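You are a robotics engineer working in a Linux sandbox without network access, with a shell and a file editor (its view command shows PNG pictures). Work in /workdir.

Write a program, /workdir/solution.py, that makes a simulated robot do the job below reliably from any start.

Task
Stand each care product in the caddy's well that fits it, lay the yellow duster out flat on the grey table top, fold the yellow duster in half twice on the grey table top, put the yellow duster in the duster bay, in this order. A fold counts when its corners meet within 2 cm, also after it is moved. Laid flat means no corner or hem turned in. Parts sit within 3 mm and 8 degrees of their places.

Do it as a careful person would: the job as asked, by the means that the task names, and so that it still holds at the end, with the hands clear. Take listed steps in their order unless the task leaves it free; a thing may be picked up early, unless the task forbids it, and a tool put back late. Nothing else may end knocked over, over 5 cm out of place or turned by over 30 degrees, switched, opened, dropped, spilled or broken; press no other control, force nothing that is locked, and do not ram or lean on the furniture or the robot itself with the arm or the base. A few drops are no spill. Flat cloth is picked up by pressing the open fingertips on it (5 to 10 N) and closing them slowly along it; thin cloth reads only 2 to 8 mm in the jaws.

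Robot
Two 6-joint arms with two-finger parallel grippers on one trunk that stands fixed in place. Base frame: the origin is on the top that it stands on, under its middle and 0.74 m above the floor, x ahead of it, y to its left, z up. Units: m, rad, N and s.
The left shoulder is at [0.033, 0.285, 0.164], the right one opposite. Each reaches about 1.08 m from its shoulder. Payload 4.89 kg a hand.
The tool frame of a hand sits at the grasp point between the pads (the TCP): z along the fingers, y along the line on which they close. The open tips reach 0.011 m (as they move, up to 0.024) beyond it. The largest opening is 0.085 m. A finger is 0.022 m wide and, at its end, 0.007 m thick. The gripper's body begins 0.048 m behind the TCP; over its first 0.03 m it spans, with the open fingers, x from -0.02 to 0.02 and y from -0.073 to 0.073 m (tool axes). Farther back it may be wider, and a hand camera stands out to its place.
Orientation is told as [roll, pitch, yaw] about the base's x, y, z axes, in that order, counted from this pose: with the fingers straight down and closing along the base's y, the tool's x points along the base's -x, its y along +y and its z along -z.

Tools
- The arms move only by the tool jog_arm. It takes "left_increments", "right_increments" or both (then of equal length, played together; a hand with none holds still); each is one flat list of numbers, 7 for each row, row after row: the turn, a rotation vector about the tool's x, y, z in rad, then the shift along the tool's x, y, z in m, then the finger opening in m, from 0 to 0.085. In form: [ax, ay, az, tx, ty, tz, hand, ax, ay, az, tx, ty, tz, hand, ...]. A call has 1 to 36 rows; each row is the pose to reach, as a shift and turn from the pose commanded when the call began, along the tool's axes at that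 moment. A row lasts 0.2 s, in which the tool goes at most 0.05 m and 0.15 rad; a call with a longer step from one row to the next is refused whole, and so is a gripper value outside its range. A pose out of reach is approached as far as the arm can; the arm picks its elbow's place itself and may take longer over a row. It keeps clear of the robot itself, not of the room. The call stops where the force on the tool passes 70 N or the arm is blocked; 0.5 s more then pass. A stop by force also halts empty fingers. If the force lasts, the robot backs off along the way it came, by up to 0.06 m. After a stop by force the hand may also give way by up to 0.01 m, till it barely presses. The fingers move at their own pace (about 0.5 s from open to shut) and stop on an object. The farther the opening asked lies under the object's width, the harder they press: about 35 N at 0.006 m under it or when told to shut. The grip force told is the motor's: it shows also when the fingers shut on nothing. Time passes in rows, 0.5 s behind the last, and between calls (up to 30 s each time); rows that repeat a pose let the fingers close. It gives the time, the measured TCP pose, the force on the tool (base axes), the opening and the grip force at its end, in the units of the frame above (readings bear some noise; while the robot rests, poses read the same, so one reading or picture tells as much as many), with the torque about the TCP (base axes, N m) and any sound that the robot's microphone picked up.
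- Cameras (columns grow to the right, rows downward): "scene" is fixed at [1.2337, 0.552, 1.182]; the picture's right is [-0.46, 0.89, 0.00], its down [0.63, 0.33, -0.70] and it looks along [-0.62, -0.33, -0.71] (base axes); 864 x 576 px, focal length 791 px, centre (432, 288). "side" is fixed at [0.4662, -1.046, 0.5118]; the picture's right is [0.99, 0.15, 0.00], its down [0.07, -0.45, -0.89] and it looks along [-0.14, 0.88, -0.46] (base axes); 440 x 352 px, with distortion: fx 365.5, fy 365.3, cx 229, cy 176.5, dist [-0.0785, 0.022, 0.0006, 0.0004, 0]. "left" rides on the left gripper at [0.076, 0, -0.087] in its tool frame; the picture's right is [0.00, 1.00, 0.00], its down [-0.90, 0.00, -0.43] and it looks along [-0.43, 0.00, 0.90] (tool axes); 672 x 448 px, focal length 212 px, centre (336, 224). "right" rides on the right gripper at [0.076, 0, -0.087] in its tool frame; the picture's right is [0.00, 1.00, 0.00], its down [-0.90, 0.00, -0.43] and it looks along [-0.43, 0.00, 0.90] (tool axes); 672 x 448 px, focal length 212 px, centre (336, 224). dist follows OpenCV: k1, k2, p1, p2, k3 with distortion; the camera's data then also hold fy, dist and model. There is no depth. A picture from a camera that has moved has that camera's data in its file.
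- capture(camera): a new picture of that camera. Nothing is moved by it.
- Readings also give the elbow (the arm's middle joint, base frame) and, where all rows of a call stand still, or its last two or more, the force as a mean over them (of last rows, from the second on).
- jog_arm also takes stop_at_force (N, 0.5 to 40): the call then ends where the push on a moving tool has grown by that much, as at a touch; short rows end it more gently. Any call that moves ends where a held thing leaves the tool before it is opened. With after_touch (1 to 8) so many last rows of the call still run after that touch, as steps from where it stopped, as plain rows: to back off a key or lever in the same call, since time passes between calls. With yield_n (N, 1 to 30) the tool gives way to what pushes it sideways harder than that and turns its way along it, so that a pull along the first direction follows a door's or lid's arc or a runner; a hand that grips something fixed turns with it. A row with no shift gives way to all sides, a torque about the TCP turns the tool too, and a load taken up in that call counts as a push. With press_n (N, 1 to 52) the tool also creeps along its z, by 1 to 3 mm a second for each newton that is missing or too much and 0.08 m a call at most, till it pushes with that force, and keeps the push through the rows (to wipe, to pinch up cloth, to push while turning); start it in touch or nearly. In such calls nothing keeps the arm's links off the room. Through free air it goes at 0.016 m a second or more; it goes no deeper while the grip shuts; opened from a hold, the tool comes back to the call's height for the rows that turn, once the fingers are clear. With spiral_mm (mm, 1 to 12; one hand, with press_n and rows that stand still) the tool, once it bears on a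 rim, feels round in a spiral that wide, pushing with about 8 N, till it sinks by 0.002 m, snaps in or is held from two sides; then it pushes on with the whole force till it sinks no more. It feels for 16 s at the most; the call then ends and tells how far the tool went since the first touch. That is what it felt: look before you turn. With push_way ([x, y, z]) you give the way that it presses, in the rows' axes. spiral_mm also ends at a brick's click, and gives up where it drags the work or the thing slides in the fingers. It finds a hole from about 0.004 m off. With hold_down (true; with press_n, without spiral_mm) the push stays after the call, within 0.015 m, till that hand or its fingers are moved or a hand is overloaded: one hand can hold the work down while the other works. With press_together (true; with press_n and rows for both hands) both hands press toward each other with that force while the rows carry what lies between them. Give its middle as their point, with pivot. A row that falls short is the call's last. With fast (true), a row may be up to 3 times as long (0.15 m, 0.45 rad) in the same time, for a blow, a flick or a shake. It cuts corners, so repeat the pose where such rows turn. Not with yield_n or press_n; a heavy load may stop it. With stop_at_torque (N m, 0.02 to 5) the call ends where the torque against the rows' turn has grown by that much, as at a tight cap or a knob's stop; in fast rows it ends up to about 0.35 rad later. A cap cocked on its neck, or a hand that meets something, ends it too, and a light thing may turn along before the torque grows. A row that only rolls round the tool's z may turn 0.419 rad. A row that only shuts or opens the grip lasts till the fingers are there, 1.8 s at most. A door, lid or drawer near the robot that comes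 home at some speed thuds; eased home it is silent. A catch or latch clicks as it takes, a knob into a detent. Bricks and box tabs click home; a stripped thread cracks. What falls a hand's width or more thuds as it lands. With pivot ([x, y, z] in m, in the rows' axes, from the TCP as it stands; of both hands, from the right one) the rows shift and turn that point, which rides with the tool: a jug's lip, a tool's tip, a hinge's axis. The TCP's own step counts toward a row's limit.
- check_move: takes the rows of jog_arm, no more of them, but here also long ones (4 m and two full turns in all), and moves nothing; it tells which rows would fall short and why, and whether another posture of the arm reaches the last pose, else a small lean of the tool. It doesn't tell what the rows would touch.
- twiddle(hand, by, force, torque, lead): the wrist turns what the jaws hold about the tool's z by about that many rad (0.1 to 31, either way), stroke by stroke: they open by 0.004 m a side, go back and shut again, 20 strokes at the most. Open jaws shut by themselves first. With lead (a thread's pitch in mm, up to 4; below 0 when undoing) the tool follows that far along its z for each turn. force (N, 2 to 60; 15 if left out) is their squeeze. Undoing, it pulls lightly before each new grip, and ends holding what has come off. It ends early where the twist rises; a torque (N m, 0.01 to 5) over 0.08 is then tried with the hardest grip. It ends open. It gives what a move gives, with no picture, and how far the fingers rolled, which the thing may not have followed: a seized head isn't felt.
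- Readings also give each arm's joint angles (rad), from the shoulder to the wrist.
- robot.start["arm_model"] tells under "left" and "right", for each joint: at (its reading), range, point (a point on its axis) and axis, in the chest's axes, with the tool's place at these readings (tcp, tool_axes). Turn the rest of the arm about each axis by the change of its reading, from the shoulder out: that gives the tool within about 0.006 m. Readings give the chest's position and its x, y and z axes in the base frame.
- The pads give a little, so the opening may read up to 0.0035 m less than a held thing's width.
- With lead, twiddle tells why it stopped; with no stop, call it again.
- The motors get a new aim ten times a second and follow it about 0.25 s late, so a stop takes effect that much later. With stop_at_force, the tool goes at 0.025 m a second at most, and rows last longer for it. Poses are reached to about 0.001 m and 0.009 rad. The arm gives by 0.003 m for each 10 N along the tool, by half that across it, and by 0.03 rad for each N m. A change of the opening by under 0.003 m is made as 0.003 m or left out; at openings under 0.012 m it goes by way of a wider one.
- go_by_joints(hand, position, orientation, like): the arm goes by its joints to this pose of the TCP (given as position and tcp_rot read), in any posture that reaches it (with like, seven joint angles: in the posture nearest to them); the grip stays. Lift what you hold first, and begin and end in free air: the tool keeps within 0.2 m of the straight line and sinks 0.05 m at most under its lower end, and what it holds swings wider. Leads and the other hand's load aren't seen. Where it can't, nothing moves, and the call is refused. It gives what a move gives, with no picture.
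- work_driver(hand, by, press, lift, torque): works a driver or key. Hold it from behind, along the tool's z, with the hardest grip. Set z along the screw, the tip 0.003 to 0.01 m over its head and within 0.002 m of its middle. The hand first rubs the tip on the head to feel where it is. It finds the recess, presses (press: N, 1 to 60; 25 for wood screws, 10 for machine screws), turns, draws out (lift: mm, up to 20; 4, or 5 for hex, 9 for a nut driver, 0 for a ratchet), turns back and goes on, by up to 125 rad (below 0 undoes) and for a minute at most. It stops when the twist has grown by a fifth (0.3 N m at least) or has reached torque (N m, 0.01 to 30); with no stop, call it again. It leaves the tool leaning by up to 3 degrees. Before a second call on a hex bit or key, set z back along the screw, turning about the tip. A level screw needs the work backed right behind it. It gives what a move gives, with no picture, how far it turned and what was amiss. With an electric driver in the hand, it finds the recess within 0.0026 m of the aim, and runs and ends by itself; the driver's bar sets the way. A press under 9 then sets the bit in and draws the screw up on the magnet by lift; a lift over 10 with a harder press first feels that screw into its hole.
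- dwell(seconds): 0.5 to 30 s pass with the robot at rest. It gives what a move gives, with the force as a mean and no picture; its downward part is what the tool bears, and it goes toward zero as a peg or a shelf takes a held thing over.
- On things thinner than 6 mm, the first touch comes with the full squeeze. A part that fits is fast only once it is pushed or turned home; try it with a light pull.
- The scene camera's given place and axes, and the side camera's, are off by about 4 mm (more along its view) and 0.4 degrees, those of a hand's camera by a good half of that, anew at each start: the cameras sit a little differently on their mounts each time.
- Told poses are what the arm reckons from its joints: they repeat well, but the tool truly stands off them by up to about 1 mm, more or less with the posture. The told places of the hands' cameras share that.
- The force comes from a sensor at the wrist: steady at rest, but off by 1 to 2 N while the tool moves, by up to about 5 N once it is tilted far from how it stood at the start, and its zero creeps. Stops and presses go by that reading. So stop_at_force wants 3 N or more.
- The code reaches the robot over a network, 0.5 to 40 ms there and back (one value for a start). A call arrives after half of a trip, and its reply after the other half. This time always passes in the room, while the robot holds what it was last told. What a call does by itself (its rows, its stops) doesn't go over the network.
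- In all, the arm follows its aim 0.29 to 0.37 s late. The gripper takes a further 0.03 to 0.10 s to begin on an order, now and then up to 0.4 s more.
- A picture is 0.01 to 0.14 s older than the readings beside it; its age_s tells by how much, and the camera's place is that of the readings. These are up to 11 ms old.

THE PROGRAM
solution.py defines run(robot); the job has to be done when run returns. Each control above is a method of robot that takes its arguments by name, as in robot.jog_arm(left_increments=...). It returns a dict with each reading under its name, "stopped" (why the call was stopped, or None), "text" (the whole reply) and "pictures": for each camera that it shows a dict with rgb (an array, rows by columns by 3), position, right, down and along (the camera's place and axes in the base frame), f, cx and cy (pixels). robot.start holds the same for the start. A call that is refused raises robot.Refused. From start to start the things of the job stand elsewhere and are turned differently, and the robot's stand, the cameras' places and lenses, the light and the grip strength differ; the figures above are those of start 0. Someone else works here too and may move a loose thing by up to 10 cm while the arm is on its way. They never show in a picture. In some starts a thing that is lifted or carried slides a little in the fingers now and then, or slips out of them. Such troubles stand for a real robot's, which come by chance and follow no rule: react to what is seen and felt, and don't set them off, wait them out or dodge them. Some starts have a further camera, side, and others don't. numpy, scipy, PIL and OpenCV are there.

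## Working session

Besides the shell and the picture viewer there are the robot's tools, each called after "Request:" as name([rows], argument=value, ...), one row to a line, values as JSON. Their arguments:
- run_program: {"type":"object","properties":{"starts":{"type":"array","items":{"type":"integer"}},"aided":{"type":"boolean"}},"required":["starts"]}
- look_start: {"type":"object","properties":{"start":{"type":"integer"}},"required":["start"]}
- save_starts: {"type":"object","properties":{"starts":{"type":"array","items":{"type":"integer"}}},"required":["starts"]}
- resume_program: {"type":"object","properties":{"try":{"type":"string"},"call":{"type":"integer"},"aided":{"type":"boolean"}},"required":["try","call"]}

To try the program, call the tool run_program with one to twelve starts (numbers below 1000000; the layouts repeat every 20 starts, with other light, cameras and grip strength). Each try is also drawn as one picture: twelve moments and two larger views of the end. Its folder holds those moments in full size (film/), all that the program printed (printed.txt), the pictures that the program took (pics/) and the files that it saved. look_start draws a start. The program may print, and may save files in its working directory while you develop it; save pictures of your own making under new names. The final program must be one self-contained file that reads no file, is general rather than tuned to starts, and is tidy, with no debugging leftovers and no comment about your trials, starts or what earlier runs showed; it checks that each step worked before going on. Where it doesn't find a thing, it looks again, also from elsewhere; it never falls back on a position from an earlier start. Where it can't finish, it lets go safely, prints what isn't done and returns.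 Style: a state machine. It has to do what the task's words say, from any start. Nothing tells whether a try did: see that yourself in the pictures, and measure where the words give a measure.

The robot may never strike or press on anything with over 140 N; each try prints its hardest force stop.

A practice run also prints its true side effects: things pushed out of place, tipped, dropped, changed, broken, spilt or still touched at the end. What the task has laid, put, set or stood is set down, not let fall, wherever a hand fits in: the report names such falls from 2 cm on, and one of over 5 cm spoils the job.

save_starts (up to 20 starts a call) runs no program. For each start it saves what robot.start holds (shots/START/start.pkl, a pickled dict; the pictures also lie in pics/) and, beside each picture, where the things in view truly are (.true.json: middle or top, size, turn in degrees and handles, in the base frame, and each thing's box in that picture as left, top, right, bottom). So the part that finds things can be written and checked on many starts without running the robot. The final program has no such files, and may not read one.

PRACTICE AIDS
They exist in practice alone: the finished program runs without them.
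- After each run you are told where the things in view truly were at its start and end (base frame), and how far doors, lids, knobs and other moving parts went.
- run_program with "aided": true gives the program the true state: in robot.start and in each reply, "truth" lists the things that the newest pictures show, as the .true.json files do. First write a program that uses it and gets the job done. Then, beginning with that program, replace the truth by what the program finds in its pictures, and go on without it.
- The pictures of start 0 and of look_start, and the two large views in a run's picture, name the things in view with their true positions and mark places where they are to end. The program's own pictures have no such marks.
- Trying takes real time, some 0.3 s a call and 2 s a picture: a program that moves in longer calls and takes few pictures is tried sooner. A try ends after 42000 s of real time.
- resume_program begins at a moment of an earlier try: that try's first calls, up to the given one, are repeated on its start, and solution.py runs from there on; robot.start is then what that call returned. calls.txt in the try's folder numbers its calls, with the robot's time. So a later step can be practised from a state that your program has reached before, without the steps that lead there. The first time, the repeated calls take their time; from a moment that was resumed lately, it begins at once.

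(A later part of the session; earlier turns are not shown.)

```bash
cd /workdir; cat src/80_duster.py
```

```text
# ---------------------------------------------------------------- the steps for the duster

CLOTH_IN_JAWS, WIDE_SWEEP, STROKE_FORCE = 0.0011, 0.06, 3.0
VIEW_DISTANCES = (0.48, 0.40, 0.32)


def corner_likeness(corner):
    return min(corner.lengths.min(), 0.06) + 0.2 * min(corner.lengths.max(), 0.12) - 0.15 * abs(corner.angle - math.pi / 2)


def hem_flaws(outline, a, b, heading):
    """How little the line from one corner to another looks like a whole hem with the cloth on its left.

    Corners that trailed behind when the cloth was laid towards `heading` are the likeliest true ones.
    """
    span, aside = norm(b.place - a.place), (outline.points - a.place) @ across(unit(b.place - a.place))
    if not 0.18 < span < 0.40 or aside.max() < -aside.min():
        return np.inf
    ahead = outline.points @ heading
    less, more = sorted((ahead.max() - corner.place @ heading) / max(np.ptp(ahead), 0.01) for corner in (a, b))
    return (max(span - SIDE - 0.01, 0) / 0.005 + max(SIDE - span, 0) / 0.1 - aside.min() / 0.07
            + 0.85 * sum(abs(corner.angle - math.pi / 2) for corner in (a, b)) - 2 * more - 0.65 * less)


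class DusterSteps:
    """The states that lay the duster flat, fold it and stow it."""

    def __init__(self, hands, scene):
        self.hands, self.scene, self.map = hands, scene, TableMap()
        self.outline = self.expected = self.plan = None
        self.heading, self.crease = np.zeros(2), None
        self.folds, self.stowed = 0, False
        self.moves = []

    @property
    def space(self):
        return Workspace(self.scene.table, self.scene.caddy)

    def find(self):
        """Look down on the duster until all of it is in view."""
        scene = self.scene
        places = [self.space.middle if self.expected is None else self.expected]
        places += [np.array(point) for point in ((0.36, -0.2), (0.36, 0.15), (0.40, 0.42), (0.36, -0.45))]
        distance, best = VIEW_DISTANCES[self.folds], None
        for _ in range(6):
            place = places.pop(0)
            picture = scene.look_at(at_height(np.maximum(place, (0.3, -0.45)), 0.0), distance)
            outline, distance = self.map.outline(picture, scene.caddy), VIEW_DISTANCES[0]
            if outline and outline.cut < 0.01 and norm(outline.middle - place) < 0.1:
                return outline
            if outline and best is None:
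                places.insert(0, outline.middle)
            elif outline or not places:
                return outline or best
            best = outline or best
        return best

    def inspect(self):
        """See how the duster lies, and choose what to do with it next."""
        self.hands.choose_parking(self.scene.things())
        outline = self.outline = self.find()
        if outline is None:
            raise Trouble("the duster was not found")
        self.expected = outline.middle
        if self.folds and not self.folded_well(outline):
            print("The fold is not true, so the duster is opened again.")
            self.folds = 0
            return State.HANG
        if self.folds == 2:
            self.stowed = self.in_bay(outline)
            return State.FINISH if self.stowed else State.STOW
        if self.folds == 1 or self.lies_flat(outline):
            return State.FOLD
        return self.next_to_unfold(outline)

    def lies_flat(self, outline):
        return (outline.sides.min() > SIDE - 0.003 and outline.area > SIDE ** 2 and outline.dent < 0.009
                and self.scene.caddy.footprint(outline.points).min() > 0.005)

    def folded_well(self, outline):
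        """Whether the outline is that of a half or a quarter whose corners meet."""
        wanted = SIDE / 2 * np.array([1, 1, 2, 2] if self.folds == 1 else [1, 1, 1, 1])
        off = np.sort(outline.sides) - wanted
        return -0.025 < off.min() and off.max() < 0.018 and outline.dent < 0.016

    def in_bay(self, outline):
        caddy = self.scene.caddy
        local = (at_height(outline.points, 0.0) - caddy.origin) @ caddy.axes
        return bool((np.abs(local[:, :2] - BAY_MIDDLE) < BAY_HALF).all())

    def next_to_unfold(self, outline):
        """Hang the duster by a corner, open it by both ends, then spread it until that leads no further."""
        share = outline.area / SIDE ** 2
        since = len(list(itertools.takewhile(lambda state: state is not State.HANG, reversed(self.moves))))
        if self.moves and not since and np.ptp(outline.points @ self.heading) > 0.3:
            return State.OPEN_OUT
        patience = 3 if share < 0.6 else 5 if share < 0.85 else 10
        flaws = min((flaws for flaws, _, _ in self.hems()), default=np.inf)
        return State.SPREAD if since < patience and flaws < (2.0 if self.heading.any() and since else 0.5) else State.HANG

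    def hems(self):
        """The pairs of corners that may be the ends of a hem, as (flaws, first, second), the likeliest first."""
        pairs = [(hem_flaws(self.outline, a, b, self.heading), a, b)
                 for a, b in itertools.permutations(self.outline.corners, 2)]
        return sorted((pair for pair in pairs if np.isfinite(pair[0])), key=lambda pair: pair[0])

    def hang(self):
        """Lift the duster by one corner and lay it out lengthwise, which brings out the opposite corner."""
        corners = sorted(self.outline.corners, key=lambda corner: -corner_likeness(corner))
        tries = self.moves.count(State.HANG)
        pinches = [Pinch.of_hem(corner.place, corner.inward, WIDE_SWEEP) for corner in corners]
        pinches += [Pinch.of_hem(point, self.outline.inward(point), WIDE_SWEEP) for point in self.outline.points[::60]]
        skipped = int(tries > 2 and tries % 2 == 1)
        return self.unfold(State.HANG, [(cost + 3 * rank, ways) for rank, pinch in enumerate(pinches[skipped:])
                                        for cost, ways in self.space.hangs(pinch)])

    def open_out(self):
        """Lift the drawn-out duster by both its ends and lay it out sideways, which brings out a third corner."""
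        outline = self.outline
        first = outline.points[np.argmax(outline.points @ self.heading)]
        second = outline.points[np.argmax(norm(outline.points - first))]
        axis, options = unit(second - first), []
        for twists in itertools.product((0.0, -0.45, 0.45), (0.0, -0.45, 0.45)):
            pinches = [Pinch.of_hem(point, turned(unit(outline.inward(point) + way * axis), twist), WIDE_SWEEP)
                       for point, way, twist in zip((first, second), (1, -1), twists)]
            ways = self.space.spreads(pinches, (across(axis), -across(axis)), math.sqrt(2) * SIDE, slack=True)
            options += [(cost + 4 * np.abs(twists).sum(), led) for cost, led in ways]
        return self.unfold(State.OPEN_OUT, options)

    def corner_pinch(self, corner, along, body):
        """Pinch square to the hem beside a corner, or straight into the corner if there is no cloth for that."""
        line = corner.place + INSET * along + np.arange(-0.01, 0.04, 0.001)[:, None] * body
        pinch = Pinch.of_hem(line[np.argmax(self.outline.distance(line) < 0)], body)
        if corner.angle < 1.2 or self.outline.distance(np.linspace(line[-1], pinch.place, 3)).max() > -0.008:
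            return Pinch.of_hem(corner.place, self.outline.inward(corner.place))
        return pinch

    def spread(self):
        """Lift the duster by both ends of a hem and lay it out."""
        options, rumpled = [], self.outline.area < 0.9 * SIDE ** 2
        for flaws, a, b in self.hems()[:4]:
            along = unit(b.place - a.place)
            body = across(along)
            pinches = [self.corner_pinch(a, along, body), self.corner_pinch(b, -along, body)]
            slack = rumpled or norm(b.place - a.place) < SIDE - 0.01
            ways = self.space.spreads(pinches, [body], SIDE + 0.06 * rumpled, slack)
            options += [(cost + 3 * flaws, led) for cost, led in ways]
        return self.unfold(State.SPREAD, options)

    def unfold(self, move, options):
        self.moves.append(move)
        self.carry(options)
        pinch, _ = next(iter(self.plan.values()))
        self.heading = unit(pinch.way[-1, :2] - pinch.way[-2, :2])
        self.expected = self.release_hem() - 0.11 * self.heading
        return State.INSPECT

    def fold(self):
        """Lift the duster by its middle line, so that the corners hang together, and lay it down double."""
        frame, options = self.outline.frame, []
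        middles = (frame + np.roll(frame, -1, 0)) / 2
        headings = [((1, 0), 0), ((0, 1), 1), ((-1, 0), 1.5)] if self.folds == 0 else [((0, 1), 0), ((1, 0), 1.5)]
        for side in range(2):
            if self.outline.sides[side] > 0.75 * SIDE:
                for (heading, extra), bow in itertools.product(headings, (FOLD_BOW, FOLD_BOW / 2)):
                    ways = self.space.folds(middles[side::2], [heading], bow)
                    options += [(cost + extra + 2 * (FOLD_BOW - bow), pinches) for cost, pinches in ways]
        self.carry(options)
        self.crease = self.outward(next(iter(self.plan)))
        self.expected = self.release_fold() - 0.05 * self.crease
        self.folds += 1
        return State.INSPECT

    def stow(self):
        """Draw the duster into the bay by the middle of its second fold."""
        frame = self.outline.frame
        ends = np.array([frame, np.roll(frame, -1, 0)])
        inwards = across(unit(ends[1] - ends[0]))
        side = np.argmin(inwards @ self.crease)
        self.carry(list(self.space.stows(ends[:, side].mean(0), inwards[side])))
        self.crease = self.scene.caddy.axes[:2, 1]
        self.expected = self.release_fold() - 0.03 * self.crease
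        return State.INSPECT

    def carry(self, options):
        """Pinch up the duster and take it along the way of the best of these options."""
        hands, things = self.hands, self.scene.things()
        plan = best_plan(hands, options, things)
        if not plan:
            raise Trouble("the duster cannot be reached")
        hands.arrange({hand: poses[0] for hand, (_, poses) in plan.items()}, things,
                      {hand: pinch.opening for hand, (pinch, _) in plan.items()})
        hand, (pinch, _) = next(iter(plan.items()))
        if self.changed(self.scene.see(hand), pinch.place) > 0.2:
            raise Trouble("the duster has been moved")
        self.plan = plan
        self.sweep()
        if not all(map(self.holds, plan)):
            raise Trouble("the duster was not pinched")
        hands.go({hand: poses[3:LIFTED] for hand, (_, poses) in plan.items()}, 0.04)
        if not all(map(self.holds, plan)):
            raise Trouble("the duster has slipped")
        self.lay(self.draw_taut())

    def draw_taut(self):
        """Part the hands as far as planned or until the cloth is taut; gives what each lacks of the plan."""
        hands, plan = self.hands, self.plan
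        lacking = {hand: np.zeros(3) for hand in plan}
        if len(plan) == 2:
            now, then = (plan["left"][1][index, :3] - plan["right"][1][index, :3] for index in (LIFTED - 1, LIFTED))
            half = np.array([1, -1])[:, None] * (then - now) / 2
            goals = {hand: moved(hands.aim[hand], shift) for hand, shift in zip(HANDS, half)}
            if norm(then - now) > 0.002 and hands.move(goals, 0.003, stop_at_force=4):
                lacking = {hand: (goals[hand] - hands.aim[hand])[:3] + 0.003 * unit(shift)
                           for hand, shift in zip(HANDS, half)}
        return lacking

    def lay(self, lacking):
        self.hands.go({hand: moved(poses[LIFTED:], -lacking[hand]) for hand, (_, poses) in self.plan.items()}, 0.028)
        if not all(map(self.holds, self.plan)):
            raise Trouble("the duster has slipped")

    def changed(self, picture, place):
        """The share of the table around a place where the cloth no longer lies as its outline says."""
        points = place + spread_out(*2 * [np.arange(-0.09, 0.091, 0.01)])[:, :2]
        yellow, seen = self.map.yellow(picture, self.scene.caddy, points)
        outside = self.outline.distance(points)
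        clear = seen & (np.abs(outside) > 0.008)
        return (yellow != (outside < 0))[clear].sum() / max(clear.sum(), 1)

    def holds(self, hand):
        return self.hands.width(hand) > CLOTH_IN_JAWS

    def sweep(self):
        """Press the open fingertips on the cloth and close them slowly along it."""
        rows, openings, options = {}, {}, {}
        for hand, (pinch, poses) in self.plan.items():
            rows[hand], openings[hand] = pinch.sweep(poses[1, 3])
            if pinch.step:
                options["push_way"] = (-UP @ tool_axes(rows[hand][0])).tolist()
        self.hands.go({hand: rows[hand][0] for hand in rows})
        self.hands.play(rows, openings, press_n=PINCH_FORCE, **options)

    def outward(self, hand):
        pinch = self.plan[hand][0]
        return -turned(pinch.inward, pinch.way[-1, 3])

    def release_hem(self):
        """Tuck the held hem's flap forward, and stroke the gathered cloth out flat as the fingers open."""
        hands, outward = self.hands, {hand: self.outward(hand) for hand in self.plan}
        hands.go({hand: moved(hands.aim[hand], (*-0.016 * outward[hand], -0.013)) for hand in outward}, 0.01)
        shares, common = np.array([0, 0, 0.25, 0.5, 0.75, 1]), np.mean(list(outward.values()), 0)
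        hands.play({hand: [moved(hands.aim[hand], share * (0.016 * way + 0.006 * common)) for share in shares]
                    for hand, way in outward.items()}, press_n=STROKE_FORCE)
        return self.stroke_open({hand: 0.5 * way for hand, way in outward.items()})

    def stroke_open(self, drifts):
        """Open the fingers as far as they swept, pressing lightly; each hand drifts by this share of the opening."""
        hands, rows, openings = self.hands, {}, {}
        for hand, drift in drifts.items():
            openings[hand] = np.clip(np.arange(-1, 8) / 6, 0, 1) * (self.plan[hand][0].opening + 0.002)
            rows[hand] = np.array([moved(hands.aim[hand], (*opening * drift, tip_length(opening) - TIP))
                                   for opening in openings[hand]])
        hands.play(rows, openings, press_n=STROKE_FORCE)
        return self.withdraw()

    def release_fold(self):
        hands = self.hands
        hands.play({hand: [hands.aim[hand]] * 4 for hand in self.plan}, dict.fromkeys(self.plan, (0.01, 0.015, 0.02, 0.02)))
        return self.withdraw()

    def withdraw(self):
        """Draw the open hands back along their fingers; gives the point between them."""
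        hands, aims = self.hands, {hand: self.hands.aim[hand] for hand in self.plan}
        self.plan = None
        hands.go({hand: moved(aim, -0.08 * tool_axes(aim)[:, 2]) for hand, aim in aims.items()}, 0.03)
        return np.mean(list(aims.values()), 0)[:2]

    def recover(self):
        """After trouble: set down cloth that is still held, let go and rise."""
        hands = self.hands
        if self.plan:
            held = [hand for hand in self.plan if self.holds(hand) and hands.aim[hand][2] > TIP + 0.02]
            if held:
                clear = min(self.scene.caddy.footprint(hands.aim[hand]) for hand in held) > 0.06
                hands.move({hand: moved(hands.aim[hand], z=TIP + 0.01 + (0.0 if clear else WALL_TOP)) for hand in held})
            hands.grip({hand: pinch.opening for hand, (pinch, _) in self.plan.items()})
            self.heading = np.zeros(2)
        self.plan = None
        hands.rise(0.14)
        return State.INSPECT
```

```bash
cd /workdir; cat src/55_pinch.py src/50_plan.py src/44_outline.py
```

```text
# ---------------------------------------------------------------- planning how to carry cloth

PINCH_FORCE, HOVER, TIP = 7.0, 0.07, tip_length(0.0)
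SWEEP, FLAP, INSET = 0.05, 0.012, 0.017
STOW_DEPTH, FOLDED_THICKNESS, FOLD_BOW = 0.034, 0.005, 0.6
SKIM, LANDED, HEM_LANDED = 0.11, 0.004, 0.016
WIDEST_HOLD, LIFTED = 0.315, 6


@dataclass
class Pinch:
    """Two fingers sweep cloth up along the line `inward` and meet at `place`.

    At a hem the inner finger stands still, elsewhere both move. The hand leans to the left
    of that line by `lean`, and the outer finger starts lower than the inner one by `step`.
    The way lists the fingertips' stations as (x, y, z, turn, bow): the turn counts from the
    pinch, and the bow tilts the hand away from the cloth.
    """
    place: np.ndarray
    inward: np.ndarray
    opening: float = SWEEP
    at_hem: bool = True
    lean: float = 0.0
    step: float = 0.0
    way: np.ndarray = None

    @classmethod
    def of_hem(cls, point, inward, opening=SWEEP):
        return cls(point + (opening + FLAP) * inward, inward, opening)

    def posed(self, stations, yaw, tips=TIP):
        side = np.sign(math.sin(yaw - bearing(self.inward)))
        poses = make_pose(stations[:, :3], yaw + stations[:, 3], side * self.lean, -side * stations[:, 4])
        poses[:, 2] += 0.011 * abs(math.sin(self.lean)) + 0.007 * np.abs(np.sin(stations[:, 4]))
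        poses[:, :3] -= tips * tool_axes(poses)[..., 2]
        return poses

    def poses(self, arm, flipped):
        """The hand's poses: above the cloth, on it, closed, and along the way."""
        first = self.place - self.at_hem * self.inward * self.opening / 2
        stations = np.vstack([[*first, HOVER, 0, 0], [*first, 0, 0, 0], [*self.place, 0, 0, 0], self.way])
        poses = self.posed(stations, bearing(self.inward) + (math.pi if flipped else -math.pi) / 2)
        poses[:, 3] += arm.unwound(poses[0])[3] - poses[0, 3]
        return poses

    def sweep(self, yaw):
        """The rows and openings that close the fingers with both tips down."""
        openings = self.opening * (1 - np.clip(np.arange(-1, 10) / 8, 0, 1))
        bows = np.arcsin(np.minimum(self.step / np.maximum(openings, 0.001), 0.3))
        places = self.place - self.at_hem * self.inward * (openings / 2 * np.cos(bows))[:, None]
        stations = np.column_stack([places, 0.003 + openings / 2 * np.sin(bows), np.zeros_like(bows), bows])
        return self.posed(stations, yaw, np.array([[tip_length(opening)] for opening in openings])), openings


def turned(v, angle):
    return v * math.cos(angle) + across(v) * math.sin(angle)


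def middle_of(pinches):
    return np.mean([pinch.place for pinch in pinches], 0)


def with_way(pinches, stations, stretch=0.0):
    """The pinches, led as a pair whose middle passes these stations; the stretch is told for each or for all."""
    led = []
    for pinch in pinches:
        offset = pinch.place - middle_of(pinches)
        way = [[*(turned(offset + unit(offset) * more / 2, turn) + (x, y)), z, turn, bow]
               for (x, y, z, turn, bow), more in zip(stations, np.broadcast_to(stretch, len(stations)))]
        led.append(replace(pinch, way=np.array(way)))
    return led


def laying_way(pinches, turn, heading, end, length, run, bow=0.0):
    """Stations that lift cloth of this length clear, let its lower hem skim the table, and lay it out."""
    middle, start, top = middle_of(pinches), end - run * heading, length + 0.04
    return [[*middle, min(0.09, length - 0.03), 0, 0],
            [*(middle + start) / 2, max(0.5 * top + 0.09, min(top, 0.2)), turn / 2, 0],
            [*start, top, turn, 0],
            [*start + 0.01 * heading, length + 0.015, turn, 0],
            [*start + SKIM * heading, length - 0.025, turn, 0],
            [*end, HEM_LANDED if pinches[0].at_hem else LANDED, turn, bow]]


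def trailing_way(start, outward, heading, end, height, floor):
    """Stations that draw cloth along a curve, so low that most of it lies on what it passes over."""
    reach = norm(end - start)
    guides = np.array([start, start + 0.3 * reach * outward, end - 0.8 * reach * heading, end])
    share = np.linspace(0, 1, 13)[:, None]
    curve = sum(math.comb(3, k) * share ** k * (1 - share) ** (3 - k) * guide for k, guide in enumerate(guides))
    turns = np.unwrap(bearing(np.vstack([outward, curve[2:] - curve[:-2], heading])))
    heights = np.minimum(height, floor + LANDED + 0.8 * norm(curve - end))
    heights[:3] = 0.02, 0.04, height
    return np.column_stack([curve, heights, turns - turns[0], np.zeros(len(curve))])


def plan_pinches(hands, pinches, things):
    """The (cost, {hand: (pinch, poses)}) that carries out these pinches best, or None."""
    options = {}
    for hand, index, flipped in itertools.product(HANDS, range(len(pinches)), (False, True)):
        poses = pinches[index].poses(hands.arm[hand], flipped)
        passed = np.linspace(poses[:-1], poses[1:], 3, axis=1)[:, 1:]
        body = hands.arm[hand].body(passed, pinches[index].opening)
        balls = whole(body)
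        gap = np.minimum(own_gap(body) - OWN_MARGIN, room_gap(balls, things)).min()
        if gap > 0 and hands.reachable(hand, poses).all():
            cost = 0.2 * np.abs(poses[:, 3]).mean() + norm(poses[:, :2] - hands.arm[hand].foot[:2]).mean()
            options[hand, index, flipped] = (cost, gap, balls, poses)
    plans = []
    for keys in itertools.combinations(options, len(pinches)):
        if len({key[0] for key in keys}) == len({key[1] for key in keys}) == len(pinches):
            costs, gaps, balls, poses = zip(*(options[key] for key in keys))
            idle = OTHER[keys[0][0]]
            other = balls[1] if len(keys) > 1 else whole(hands.body(idle, hands.parked[idle]))
            gap = min(*gaps, ball_gap(balls[0], other).min() - ARMS_MARGIN)
            if gap > 0:
                plan = {key[0]: (pinches[key[1]], way) for key, way in zip(keys, poses)}
                plans.append((sum(costs) + 100 * max(0.015 - gap, 0), plan))
    return min(plans, key=lambda plan: plan[0], default=None)


def best_plan(hands, options, things):
    """The best plan for one of these (cost, pinches), or None."""
    best_cost, best = np.inf, None
    for cost, pinches in sorted(options, key=lambda option: option[0]):
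        if cost + 0.45 * len(pinches) + 0.5 > best_cost:
            break
        plan = plan_pinches(hands, pinches, things)
        if plan and cost + plan[0] < best_cost:
            best_cost, best = cost + plan[0], plan[1]
    return best


class Workspace:
    """The free part of the table beside the caddy, and the ways to lay the duster there."""

    def __init__(self, table, caddy):
        self.caddy, self.front = caddy, table[1, 0]
        self.left = min(caddy.to_base((x, -BLOCK_HALF[1], 0))[1] for x in (-0.06, 0.27))
        self.middle = np.array([self.front - 0.225, min(0.0, self.left - 0.22)])

    def hangs(self, pinch):
        """Ways to lift the duster by one point and lay it out lengthwise."""
        heading = np.array([0.0, -1.0])
        turn = np.clip(wrap(bearing(heading) - bearing(-pinch.inward)), -1.6, 1.6)
        for x, y, share in itertools.product((0.0, 0.04), (0.0, 0.05), (1.0, 0.5, 0.0)):
            end = np.array([max(self.middle[0] + 0.02, 0.38) + x, max(self.left - 0.61 - y, -0.46)])
            way = laying_way([pinch], share * turn, heading, end, 0.40, 0.50)
            yield 5 * (x + y) + 1 - share, with_way([pinch], way)

    def spreads(self, pinches, bodies, width, slack):
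        """Ways to lift the duster by two points and lay it out; it lies towards one of `bodies` from them.

        If it may be slack between them, the hands are free to part once it hangs.
        """
        length, shifts, runs = SIDE - SWEEP - FLAP, (0, -0.04, 0.03, -0.09, -0.14), (0.36, 0.33, 0.29)
        parting = max(WIDEST_HOLD - norm(pinches[1].place - pinches[0].place), 0.0) * slack
        middle = np.minimum(self.middle, (1.0, self.left - 0.06 - width / 2))
        for y, run, sign, body in itertools.product(shifts, runs, (-1, 1), bodies):
            heading = np.array([sign, 0.0])
            turn = wrap(bearing(heading) - bearing(-body))
            if abs(turn) < 2.1:
                way = laying_way(pinches, turn, heading, middle + (0, y) + (length - SIDE / 2) * heading, length, run)
                stretch = np.repeat([0.003, max(parting, 0.003)], 3)
                yield 8 * abs(y) + 15 * (0.36 - run) + 0.5 * abs(turn), with_way(pinches, way, stretch)

    def folds(self, ends, headings, bow):
        """Ways to lift the duster by both ends of its middle line and lay it down double."""
        line = unit(ends[1] - ends[0])
        length = SIDE / 2 - SWEEP / 2
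        leans = (0.0, 0.2) if norm(ends[1] - ends[0]) > 0.25 else (0.25, 0.35, 0.45, 0.6)
        shifts = ((0, 0), (0, -0.05), (0.04, 0), (0, -0.1), (0.04, -0.05), (-0.03, 0), (0, 0.04), (0.07, -0.1))
        for lean, sign, heading, shift in itertools.product(leans, (-1, 1), np.array(headings, float), shifts):
            inward, inset = sign * across(line), INSET + (0.008 if lean else 0.0)
            pinches = [Pinch(end + way * inset * line, inward, at_hem=False, lean=way * sign * lean)
                       for end, way in zip(ends, (1, -1))]
            turn = wrap(bearing(heading) - bearing(-inward))
            end = self.middle + shift + (length - SIDE / 4) * heading
            end[1] = min(end[1], self.left - 0.06 + 0.24 * min(heading[1], 0))
            if abs(turn) < 2.1:
                way = laying_way(pinches, turn, heading, end, length, 0.24, bow)
                yield 8 * norm(np.array(shift)) + 2 * lean + 0.5 * abs(turn), with_way(pinches, way, 0.002)

    def stows(self, point, inward):
        """Ways to draw the folded duster into the bay by the middle of a fold, which one finger pushes up."""
        pinch = Pinch(point + STOW_DEPTH * inward, inward, STOW_DEPTH + 0.008, step=FOLDED_THICKNESS)
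        heading = self.caddy.axes[:2, 1]
        end = self.caddy.to_base((*BAY_MIDDLE, 0))[:2] + (SIDE / 4 - 0.02) * heading
        way = trailing_way(pinch.place, -inward, heading, end, WALL_TOP + 0.025, BAY_FLOOR + 0.003)
        for bow in (0.45, 0.3, 0.0):
            way[-2:, 4] = 0.5 * bow, bow
            yield 10 * (0.45 - bow), with_way([pinch], way)


# ---------------------------------------------------------------- planning looks and grips

CAMERA = np.array([0.076, 0.0, -0.087])
STANDING_LEANS = (0.0, -0.2, 0.26, -0.35, 0.45, 0.7, 0.95)
FALLEN_LEANS = (-0.65, 0.95, -0.5, 1.1, -0.8, 0.8, 1.25, -0.3, 0.5, 0.0)
PAD_INSET, PICK_PLAY, PLACE_PLAY = 0.010, 0.028, 0.010


def view_poses(hands, hand, target, distance, things):
    """The poses from which a hand's camera looks down on a point from this far, the plainest first."""
    yaws, pitches = (grid.ravel() for grid in np.meshgrid(np.arange(12) * math.pi / 6, (0, -0.3, 0.3, -0.55, 0.55)))
    poses = make_pose([0, 0, 0], yaws, pitches)
    poses[:, :3] = target - tool_axes(poses) @ (CAMERA + distance * unit([-0.15, 0, 1]))
    poses = hands.arm[hand].unwound(poses)
    clear = hands.gap(hand, poses, OPEN, things, hands.parked[OTHER[hand]]) > 0.015
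    poses = poses[clear & hands.reachable(hand, poses)]
    return poses[np.argsort(np.abs(poses[:, 4]) + 0.1 * np.abs(poses[:, 3]))]


def grip_pose(product, yaw, lean):
    """The pose that has the pads on a product at its grip height, the hand leaning from its axis."""
    kind = product.kind
    pitch = lean + product.tilt * np.cos(yaw - product.yaw)
    pose = make_pose(product.point(kind.grip_height), yaw, pitch)
    tip_above_table = pose[..., 2] - PAD_INSET * np.cos(pitch) - 0.011 * np.abs(np.sin(pitch))
    pose[..., 2] += np.maximum(0.002 - tip_above_table, 0)
    pose[..., :3] -= (tip_length(kind.width) - PAD_INSET) * tool_axes(pose)[..., 2]
    return pose


def hover_rise(product):
    kind = product.kind
    return 0.035 + (kind.height - kind.grip_height if product.upright else kind.radius + 0.02)


@dataclass
class Grip:
    """How a product sits in a hand: its foot in the tool frame, and the hand's lean from its axis."""
    kind: Kind
    foot: np.ndarray
    lean: float

    @classmethod
    def of(cls, product, pose):
        foot = (product.origin - pose[:3]) @ tool_axes(pose)
        return cls(product.kind, foot, pose[4] - product.tilt * math.cos(pose[3] - product.yaw))

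    def product(self, pose):
        return Product(self.kind, pose[:3] + tool_axes(pose) @ self.foot, pose[3], pose[4] - self.lean)

    def pose(self, foot, yaw):
        """The hand's pose that has the product upright on this point."""
        pose = make_pose(foot, yaw, self.lean)
        pose[..., :3] -= tool_axes(pose) @ self.foot
        return pose

    @property
    def balls(self):
        axis = -np.array([-math.sin(self.lean), 0, math.cos(self.lean)])
        radius = self.kind.radius * (1.3 if self.kind.square else 1.0)
        return strung([(self.foot + 0.5 * radius * axis, self.foot + (self.kind.height - 0.5 * radius) * axis, 8, radius)])


@dataclass
class Transfer:
    cost: float
    hand: str
    product: Product
    goal: Product
    lean: float
    pick: np.ndarray
    place: np.ndarray


def best_hold(hands, hand, product, lean, play, things):
    """The best (cost, pose) for reaching down to a product, or None."""
    kind = product.kind
    count = 2 if not product.upright else 4 if kind.square else 24
    poses = hands.arm[hand].unwound(grip_pose(product, product.yaw + np.arange(count) * 2 * math.pi / count, lean))
    poses = poses[np.abs(poses[:, 4]) < 1.3]
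    if not len(poses):
        return None
    column = np.array([moved(poses, (0, 0, rise)) for rise in (0.0, 0.02, 0.04, 0.065, 0.095, 0.125)])
    gaps = hands.gap(hand, column, min(OPEN, kind.width + play), things, hands.parked[OTHER[hand]]).min(0)
    costs = np.maximum(0.014 - gaps, 0) * 150 + 0.15 * np.abs(poses[:, 3]) + 2.0 * np.abs(poses[:, 4])
    costs[(gaps < 0.002) | ~hands.reachable(hand, column).all(0)] = np.inf
    best = np.argmin(costs)
    return (costs[best], poses[best]) if np.isfinite(costs[best]) else None


def plan_transfer(hands, product, goals, things):
    """The best Transfer of a product to the first of these goals that it can be brought to, or None."""
    picks = {}
    for goal in goals:
        plans = []
        for lean, hand in itertools.product(STANDING_LEANS if product.upright else FALLEN_LEANS, HANDS):
            if product.upright and plans and min(plan.cost for plan in plans) < 4.0 * abs(lean):
                break
            if (lean, hand) not in picks:
                picks[lean, hand] = (best_hold(hands, hand, product, lean, PICK_PLAY, things)
                                     or best_hold(hands, hand, product, lean, PLACE_PLAY, things))
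            pick = picks[lean, hand]
            place = pick and best_hold(hands, hand, goal, lean, PLACE_PLAY, things)
            if place:
                change = 0.0 if norm(hands.aim[OTHER[hand]] - hands.parked[OTHER[hand]]) < 0.05 else 0.4
                plans.append(Transfer(pick[0] + place[0] + change, hand, product, goal, lean, pick[1], place[1]))
        if plans:
            return min(plans, key=lambda plan: plan.cost)
    return None


def roomy_opening(hands, hand, pose, kind, things):
    """As wide an opening for reaching round a product as its neighbours allow."""
    column = np.array([moved(pose, (0, 0, rise)) for rise in (0.0, 0.02, 0.04)])
    for play in np.linspace(PICK_PLAY, PLACE_PLAY, 4):
        opening = min(OPEN, kind.width + play)
        if hands.gap(hand, column, opening, things, hands.parked[OTHER[hand]]).min() > 0.002:
            break
    return opening


# ---------------------------------------------------------------- seeing the duster

SIDE = 0.32
MAP_CORNER, MAP_CELL, MAP_SHAPE = np.array([0.0, -0.66]), 0.0015, (440, 880)
MAP = MAP_CORNER + MAP_CELL * np.stack(np.indices(MAP_SHAPE), -1)


def disc(radius):
    size = 2 * round(radius / MAP_CELL) + 1
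    return cv2.getStructuringElement(cv2.MORPH_ELLIPSE, (size, size))


@dataclass
class Corner:
    """A corner of an outline with its two edges, as directions and straight lengths."""
    place: np.ndarray
    edges: np.ndarray
    lengths: np.ndarray

    @property
    def angle(self):
        return math.acos(np.clip(self.edges[0] @ self.edges[1], -1, 1))

    @property
    def inward(self):
        return unit(self.edges.sum(0))


class Outline:
    """The duster's outline on the table, counterclockwise in even steps."""
    STEP = 0.002

    def __init__(self, mask, unseen):
        contour = max(cv2.findContours(np.uint8(mask), cv2.RETR_EXTERNAL, cv2.CHAIN_APPROX_NONE)[0], key=len)
        cells = contour[:, 0, ::-1]
        line = ndimage.gaussian_filter1d(MAP_CORNER + MAP_CELL * cells, 1.0, axis=0, mode="wrap")
        line = np.vstack([line, line[:1]])
        way = np.concatenate([[0], np.cumsum(norm(np.diff(line, axis=0)))])
        steps = np.arange(0, way[-1], self.STEP)
        self.points = np.stack([np.interp(steps, way, line[:, k]) for k in range(2)], -1)
        if dot(across(self.points), np.roll(self.points, -1, 0)).sum() < 0:
            self.points = self.points[::-1]
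        self.area = mask.sum() * MAP_CELL ** 2
        self.middle = MAP[mask].mean(0)
        self.cut = cv2.dilate(np.uint8(unseen), disc(0.004))[tuple(cells.T)].mean()
        self.corners = self.find_corners()

    def run(self, index, first, last):
        """The points from first to last (m) along the outline, counted from one of them."""
        steps = np.arange(round(abs(first) / self.STEP), round(abs(last) / self.STEP) + 1)
        return self.points[(index + int(np.sign(last)) * steps) % len(self.points)]

    def edge(self, index, way):
        """The straight edge that leaves a point: a point on it, its direction and its length."""
        near = self.run(index, 0.008, way * 0.04)
        heading = unit(near[-4:].mean(0) - near[:4].mean(0))
        points = self.run(index, 0.0, way * 1.6 * SIDE)
        chords = unit(points[5:] - points[0])
        bulge = np.tril(np.abs(across(chords) @ (points[5:] - points[0]).T)).max(1)
        bent = np.flatnonzero(bulge > 0.004 + 0.035 * norm(points[5:] - points[0]))
        end = points[5:][bent[0] - 1 if len(bent) else -1]
        return near.mean(0), heading, norm(end - points[0])

    def find_corners(self):
        reach = round(0.016 / self.STEP)
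        ahead, behind = (np.roll(self.points, k, 0) - self.points for k in (-reach, reach))
        bend = wrap(bearing(ahead) - bearing(-behind))
        peaks = (bend == ndimage.maximum_filter1d(bend, 2 * reach + 1, mode="wrap")) & (bend > 0.5)
        corners = []
        for index in np.flatnonzero(peaks):
            (a, u, m), (b, v, n) = self.edge(index, 1), self.edge(index, -1)
            place = self.points[index]
            if abs(across(u) @ v) > 0.5:
                crossing = a + u * (across(b - a) @ v) / (across(u) @ v)
                place = crossing if norm(crossing - place) < 0.006 else place
            corners.append(Corner(place, np.array([u, v]), np.array([m, n])))
        return corners

    def distance(self, points):
        """How far points lie outside the outline."""
        contour = np.float32(self.points)
        return np.array([-cv2.pointPolygonTest(contour, (float(x), float(y)), True) for x, y in points])

    def inward(self, point):
        """The direction from a point of the outline into the cloth."""
        around = direction(np.arange(36) * math.pi / 18)
        return unit(around[self.distance(point + 0.04 * around) < 0].sum(0) + 0.01 * (self.middle - point))

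    @cached_property
    def frame(self):
        """The corners, counterclockwise, between the four straight lines that follow the outline best."""
        corners = cv2.boxPoints(cv2.minAreaRect(np.float32(self.points))).astype(float)
        if across(corners[1] - corners[0]) @ (corners[2] - corners[1]) < 0:
            corners = corners[::-1]
        normals, offsets = [], []
        for a, b in zip(corners, np.roll(corners, -1, 0)):
            along, inside = np.array([unit(b - a), across(unit(b - a))]) @ (self.points - (a + b) / 2).T
            near = (np.abs(along) < 0.4 * norm(b - a)) & (inside < 0.04)
            slope, offset = np.polyfit(along[near], inside[near], 1) if near.sum() > 20 else (0.0, 0.0)
            normals.append(across(unit(b - a)) - np.clip(slope, -0.3, 0.3) * unit(b - a))
            offsets.append(normals[-1] @ (a + b) / 2 + offset)
        return np.array([np.linalg.solve([normals[i - 1], normals[i]], [offsets[i - 1], offsets[i]]) for i in range(4)])

    @property
    def sides(self):
        return norm(np.roll(self.frame, -1, 0) - self.frame)

    @property
    def dent(self):
        """How far the cloth falls short of its frame, as it does at a turned-in corner."""
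        return self.distance(np.linspace(self.frame, np.roll(self.frame, -1, 0), 20).reshape(-1, 2)).max()


class TableMap:
    """Finds the duster from above, and remembers the yellow paint marks that it must ignore."""

    def __init__(self):
        self.marks = np.zeros(MAP_SHAPE, bool)

    @staticmethod
    def yellow(picture, caddy, points):
        """Which of these points look like the duster, and which are in view."""
        over_caddy = caddy.footprint(points) < 0.015
        pixels = picture.project(at_height(points, np.where(over_caddy, BAY_FLOOR + 0.004, 0.002)))
        colour = sampled(picture.colour, pixels)
        seen = picture.sees(pixels) & (norm(points - caddy.to_base((-0.02, 0, 0))[:2]) > 0.07)
        return seen & (yellowness(colour) > np.where(over_caddy, 0.38, 0.29)) & (colour[..., 0] > 0.3), seen

    def outline(self, picture, caddy):
        yellow, seen = self.yellow(picture, caddy, MAP)
        yellow = cv2.morphologyEx(np.uint8(yellow), cv2.MORPH_OPEN, disc(0.0015)) > 0
        labels, count = ndimage.label(yellow & ~self.marks)
        sizes = np.bincount(labels.ravel())[1:]
        if not count or sizes.max() * MAP_CELL ** 2 < 0.008:
            return None
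        cloth = ndimage.binary_fill_holes(labels == 1 + sizes.argmax())
        apart = seen & (cv2.dilate(np.uint8(cloth), disc(0.02)) == 0) & (caddy.footprint(MAP) > 0.015)
        self.marks[apart] = cv2.dilate(np.uint8(yellow & apart), disc(0.003))[apart] > 0
        cloth |= yellow & self.marks & (cv2.morphologyEx(np.uint8(cloth), cv2.MORPH_CLOSE, disc(0.12)) > 0)
        return Outline(cloth, ~seen)
```

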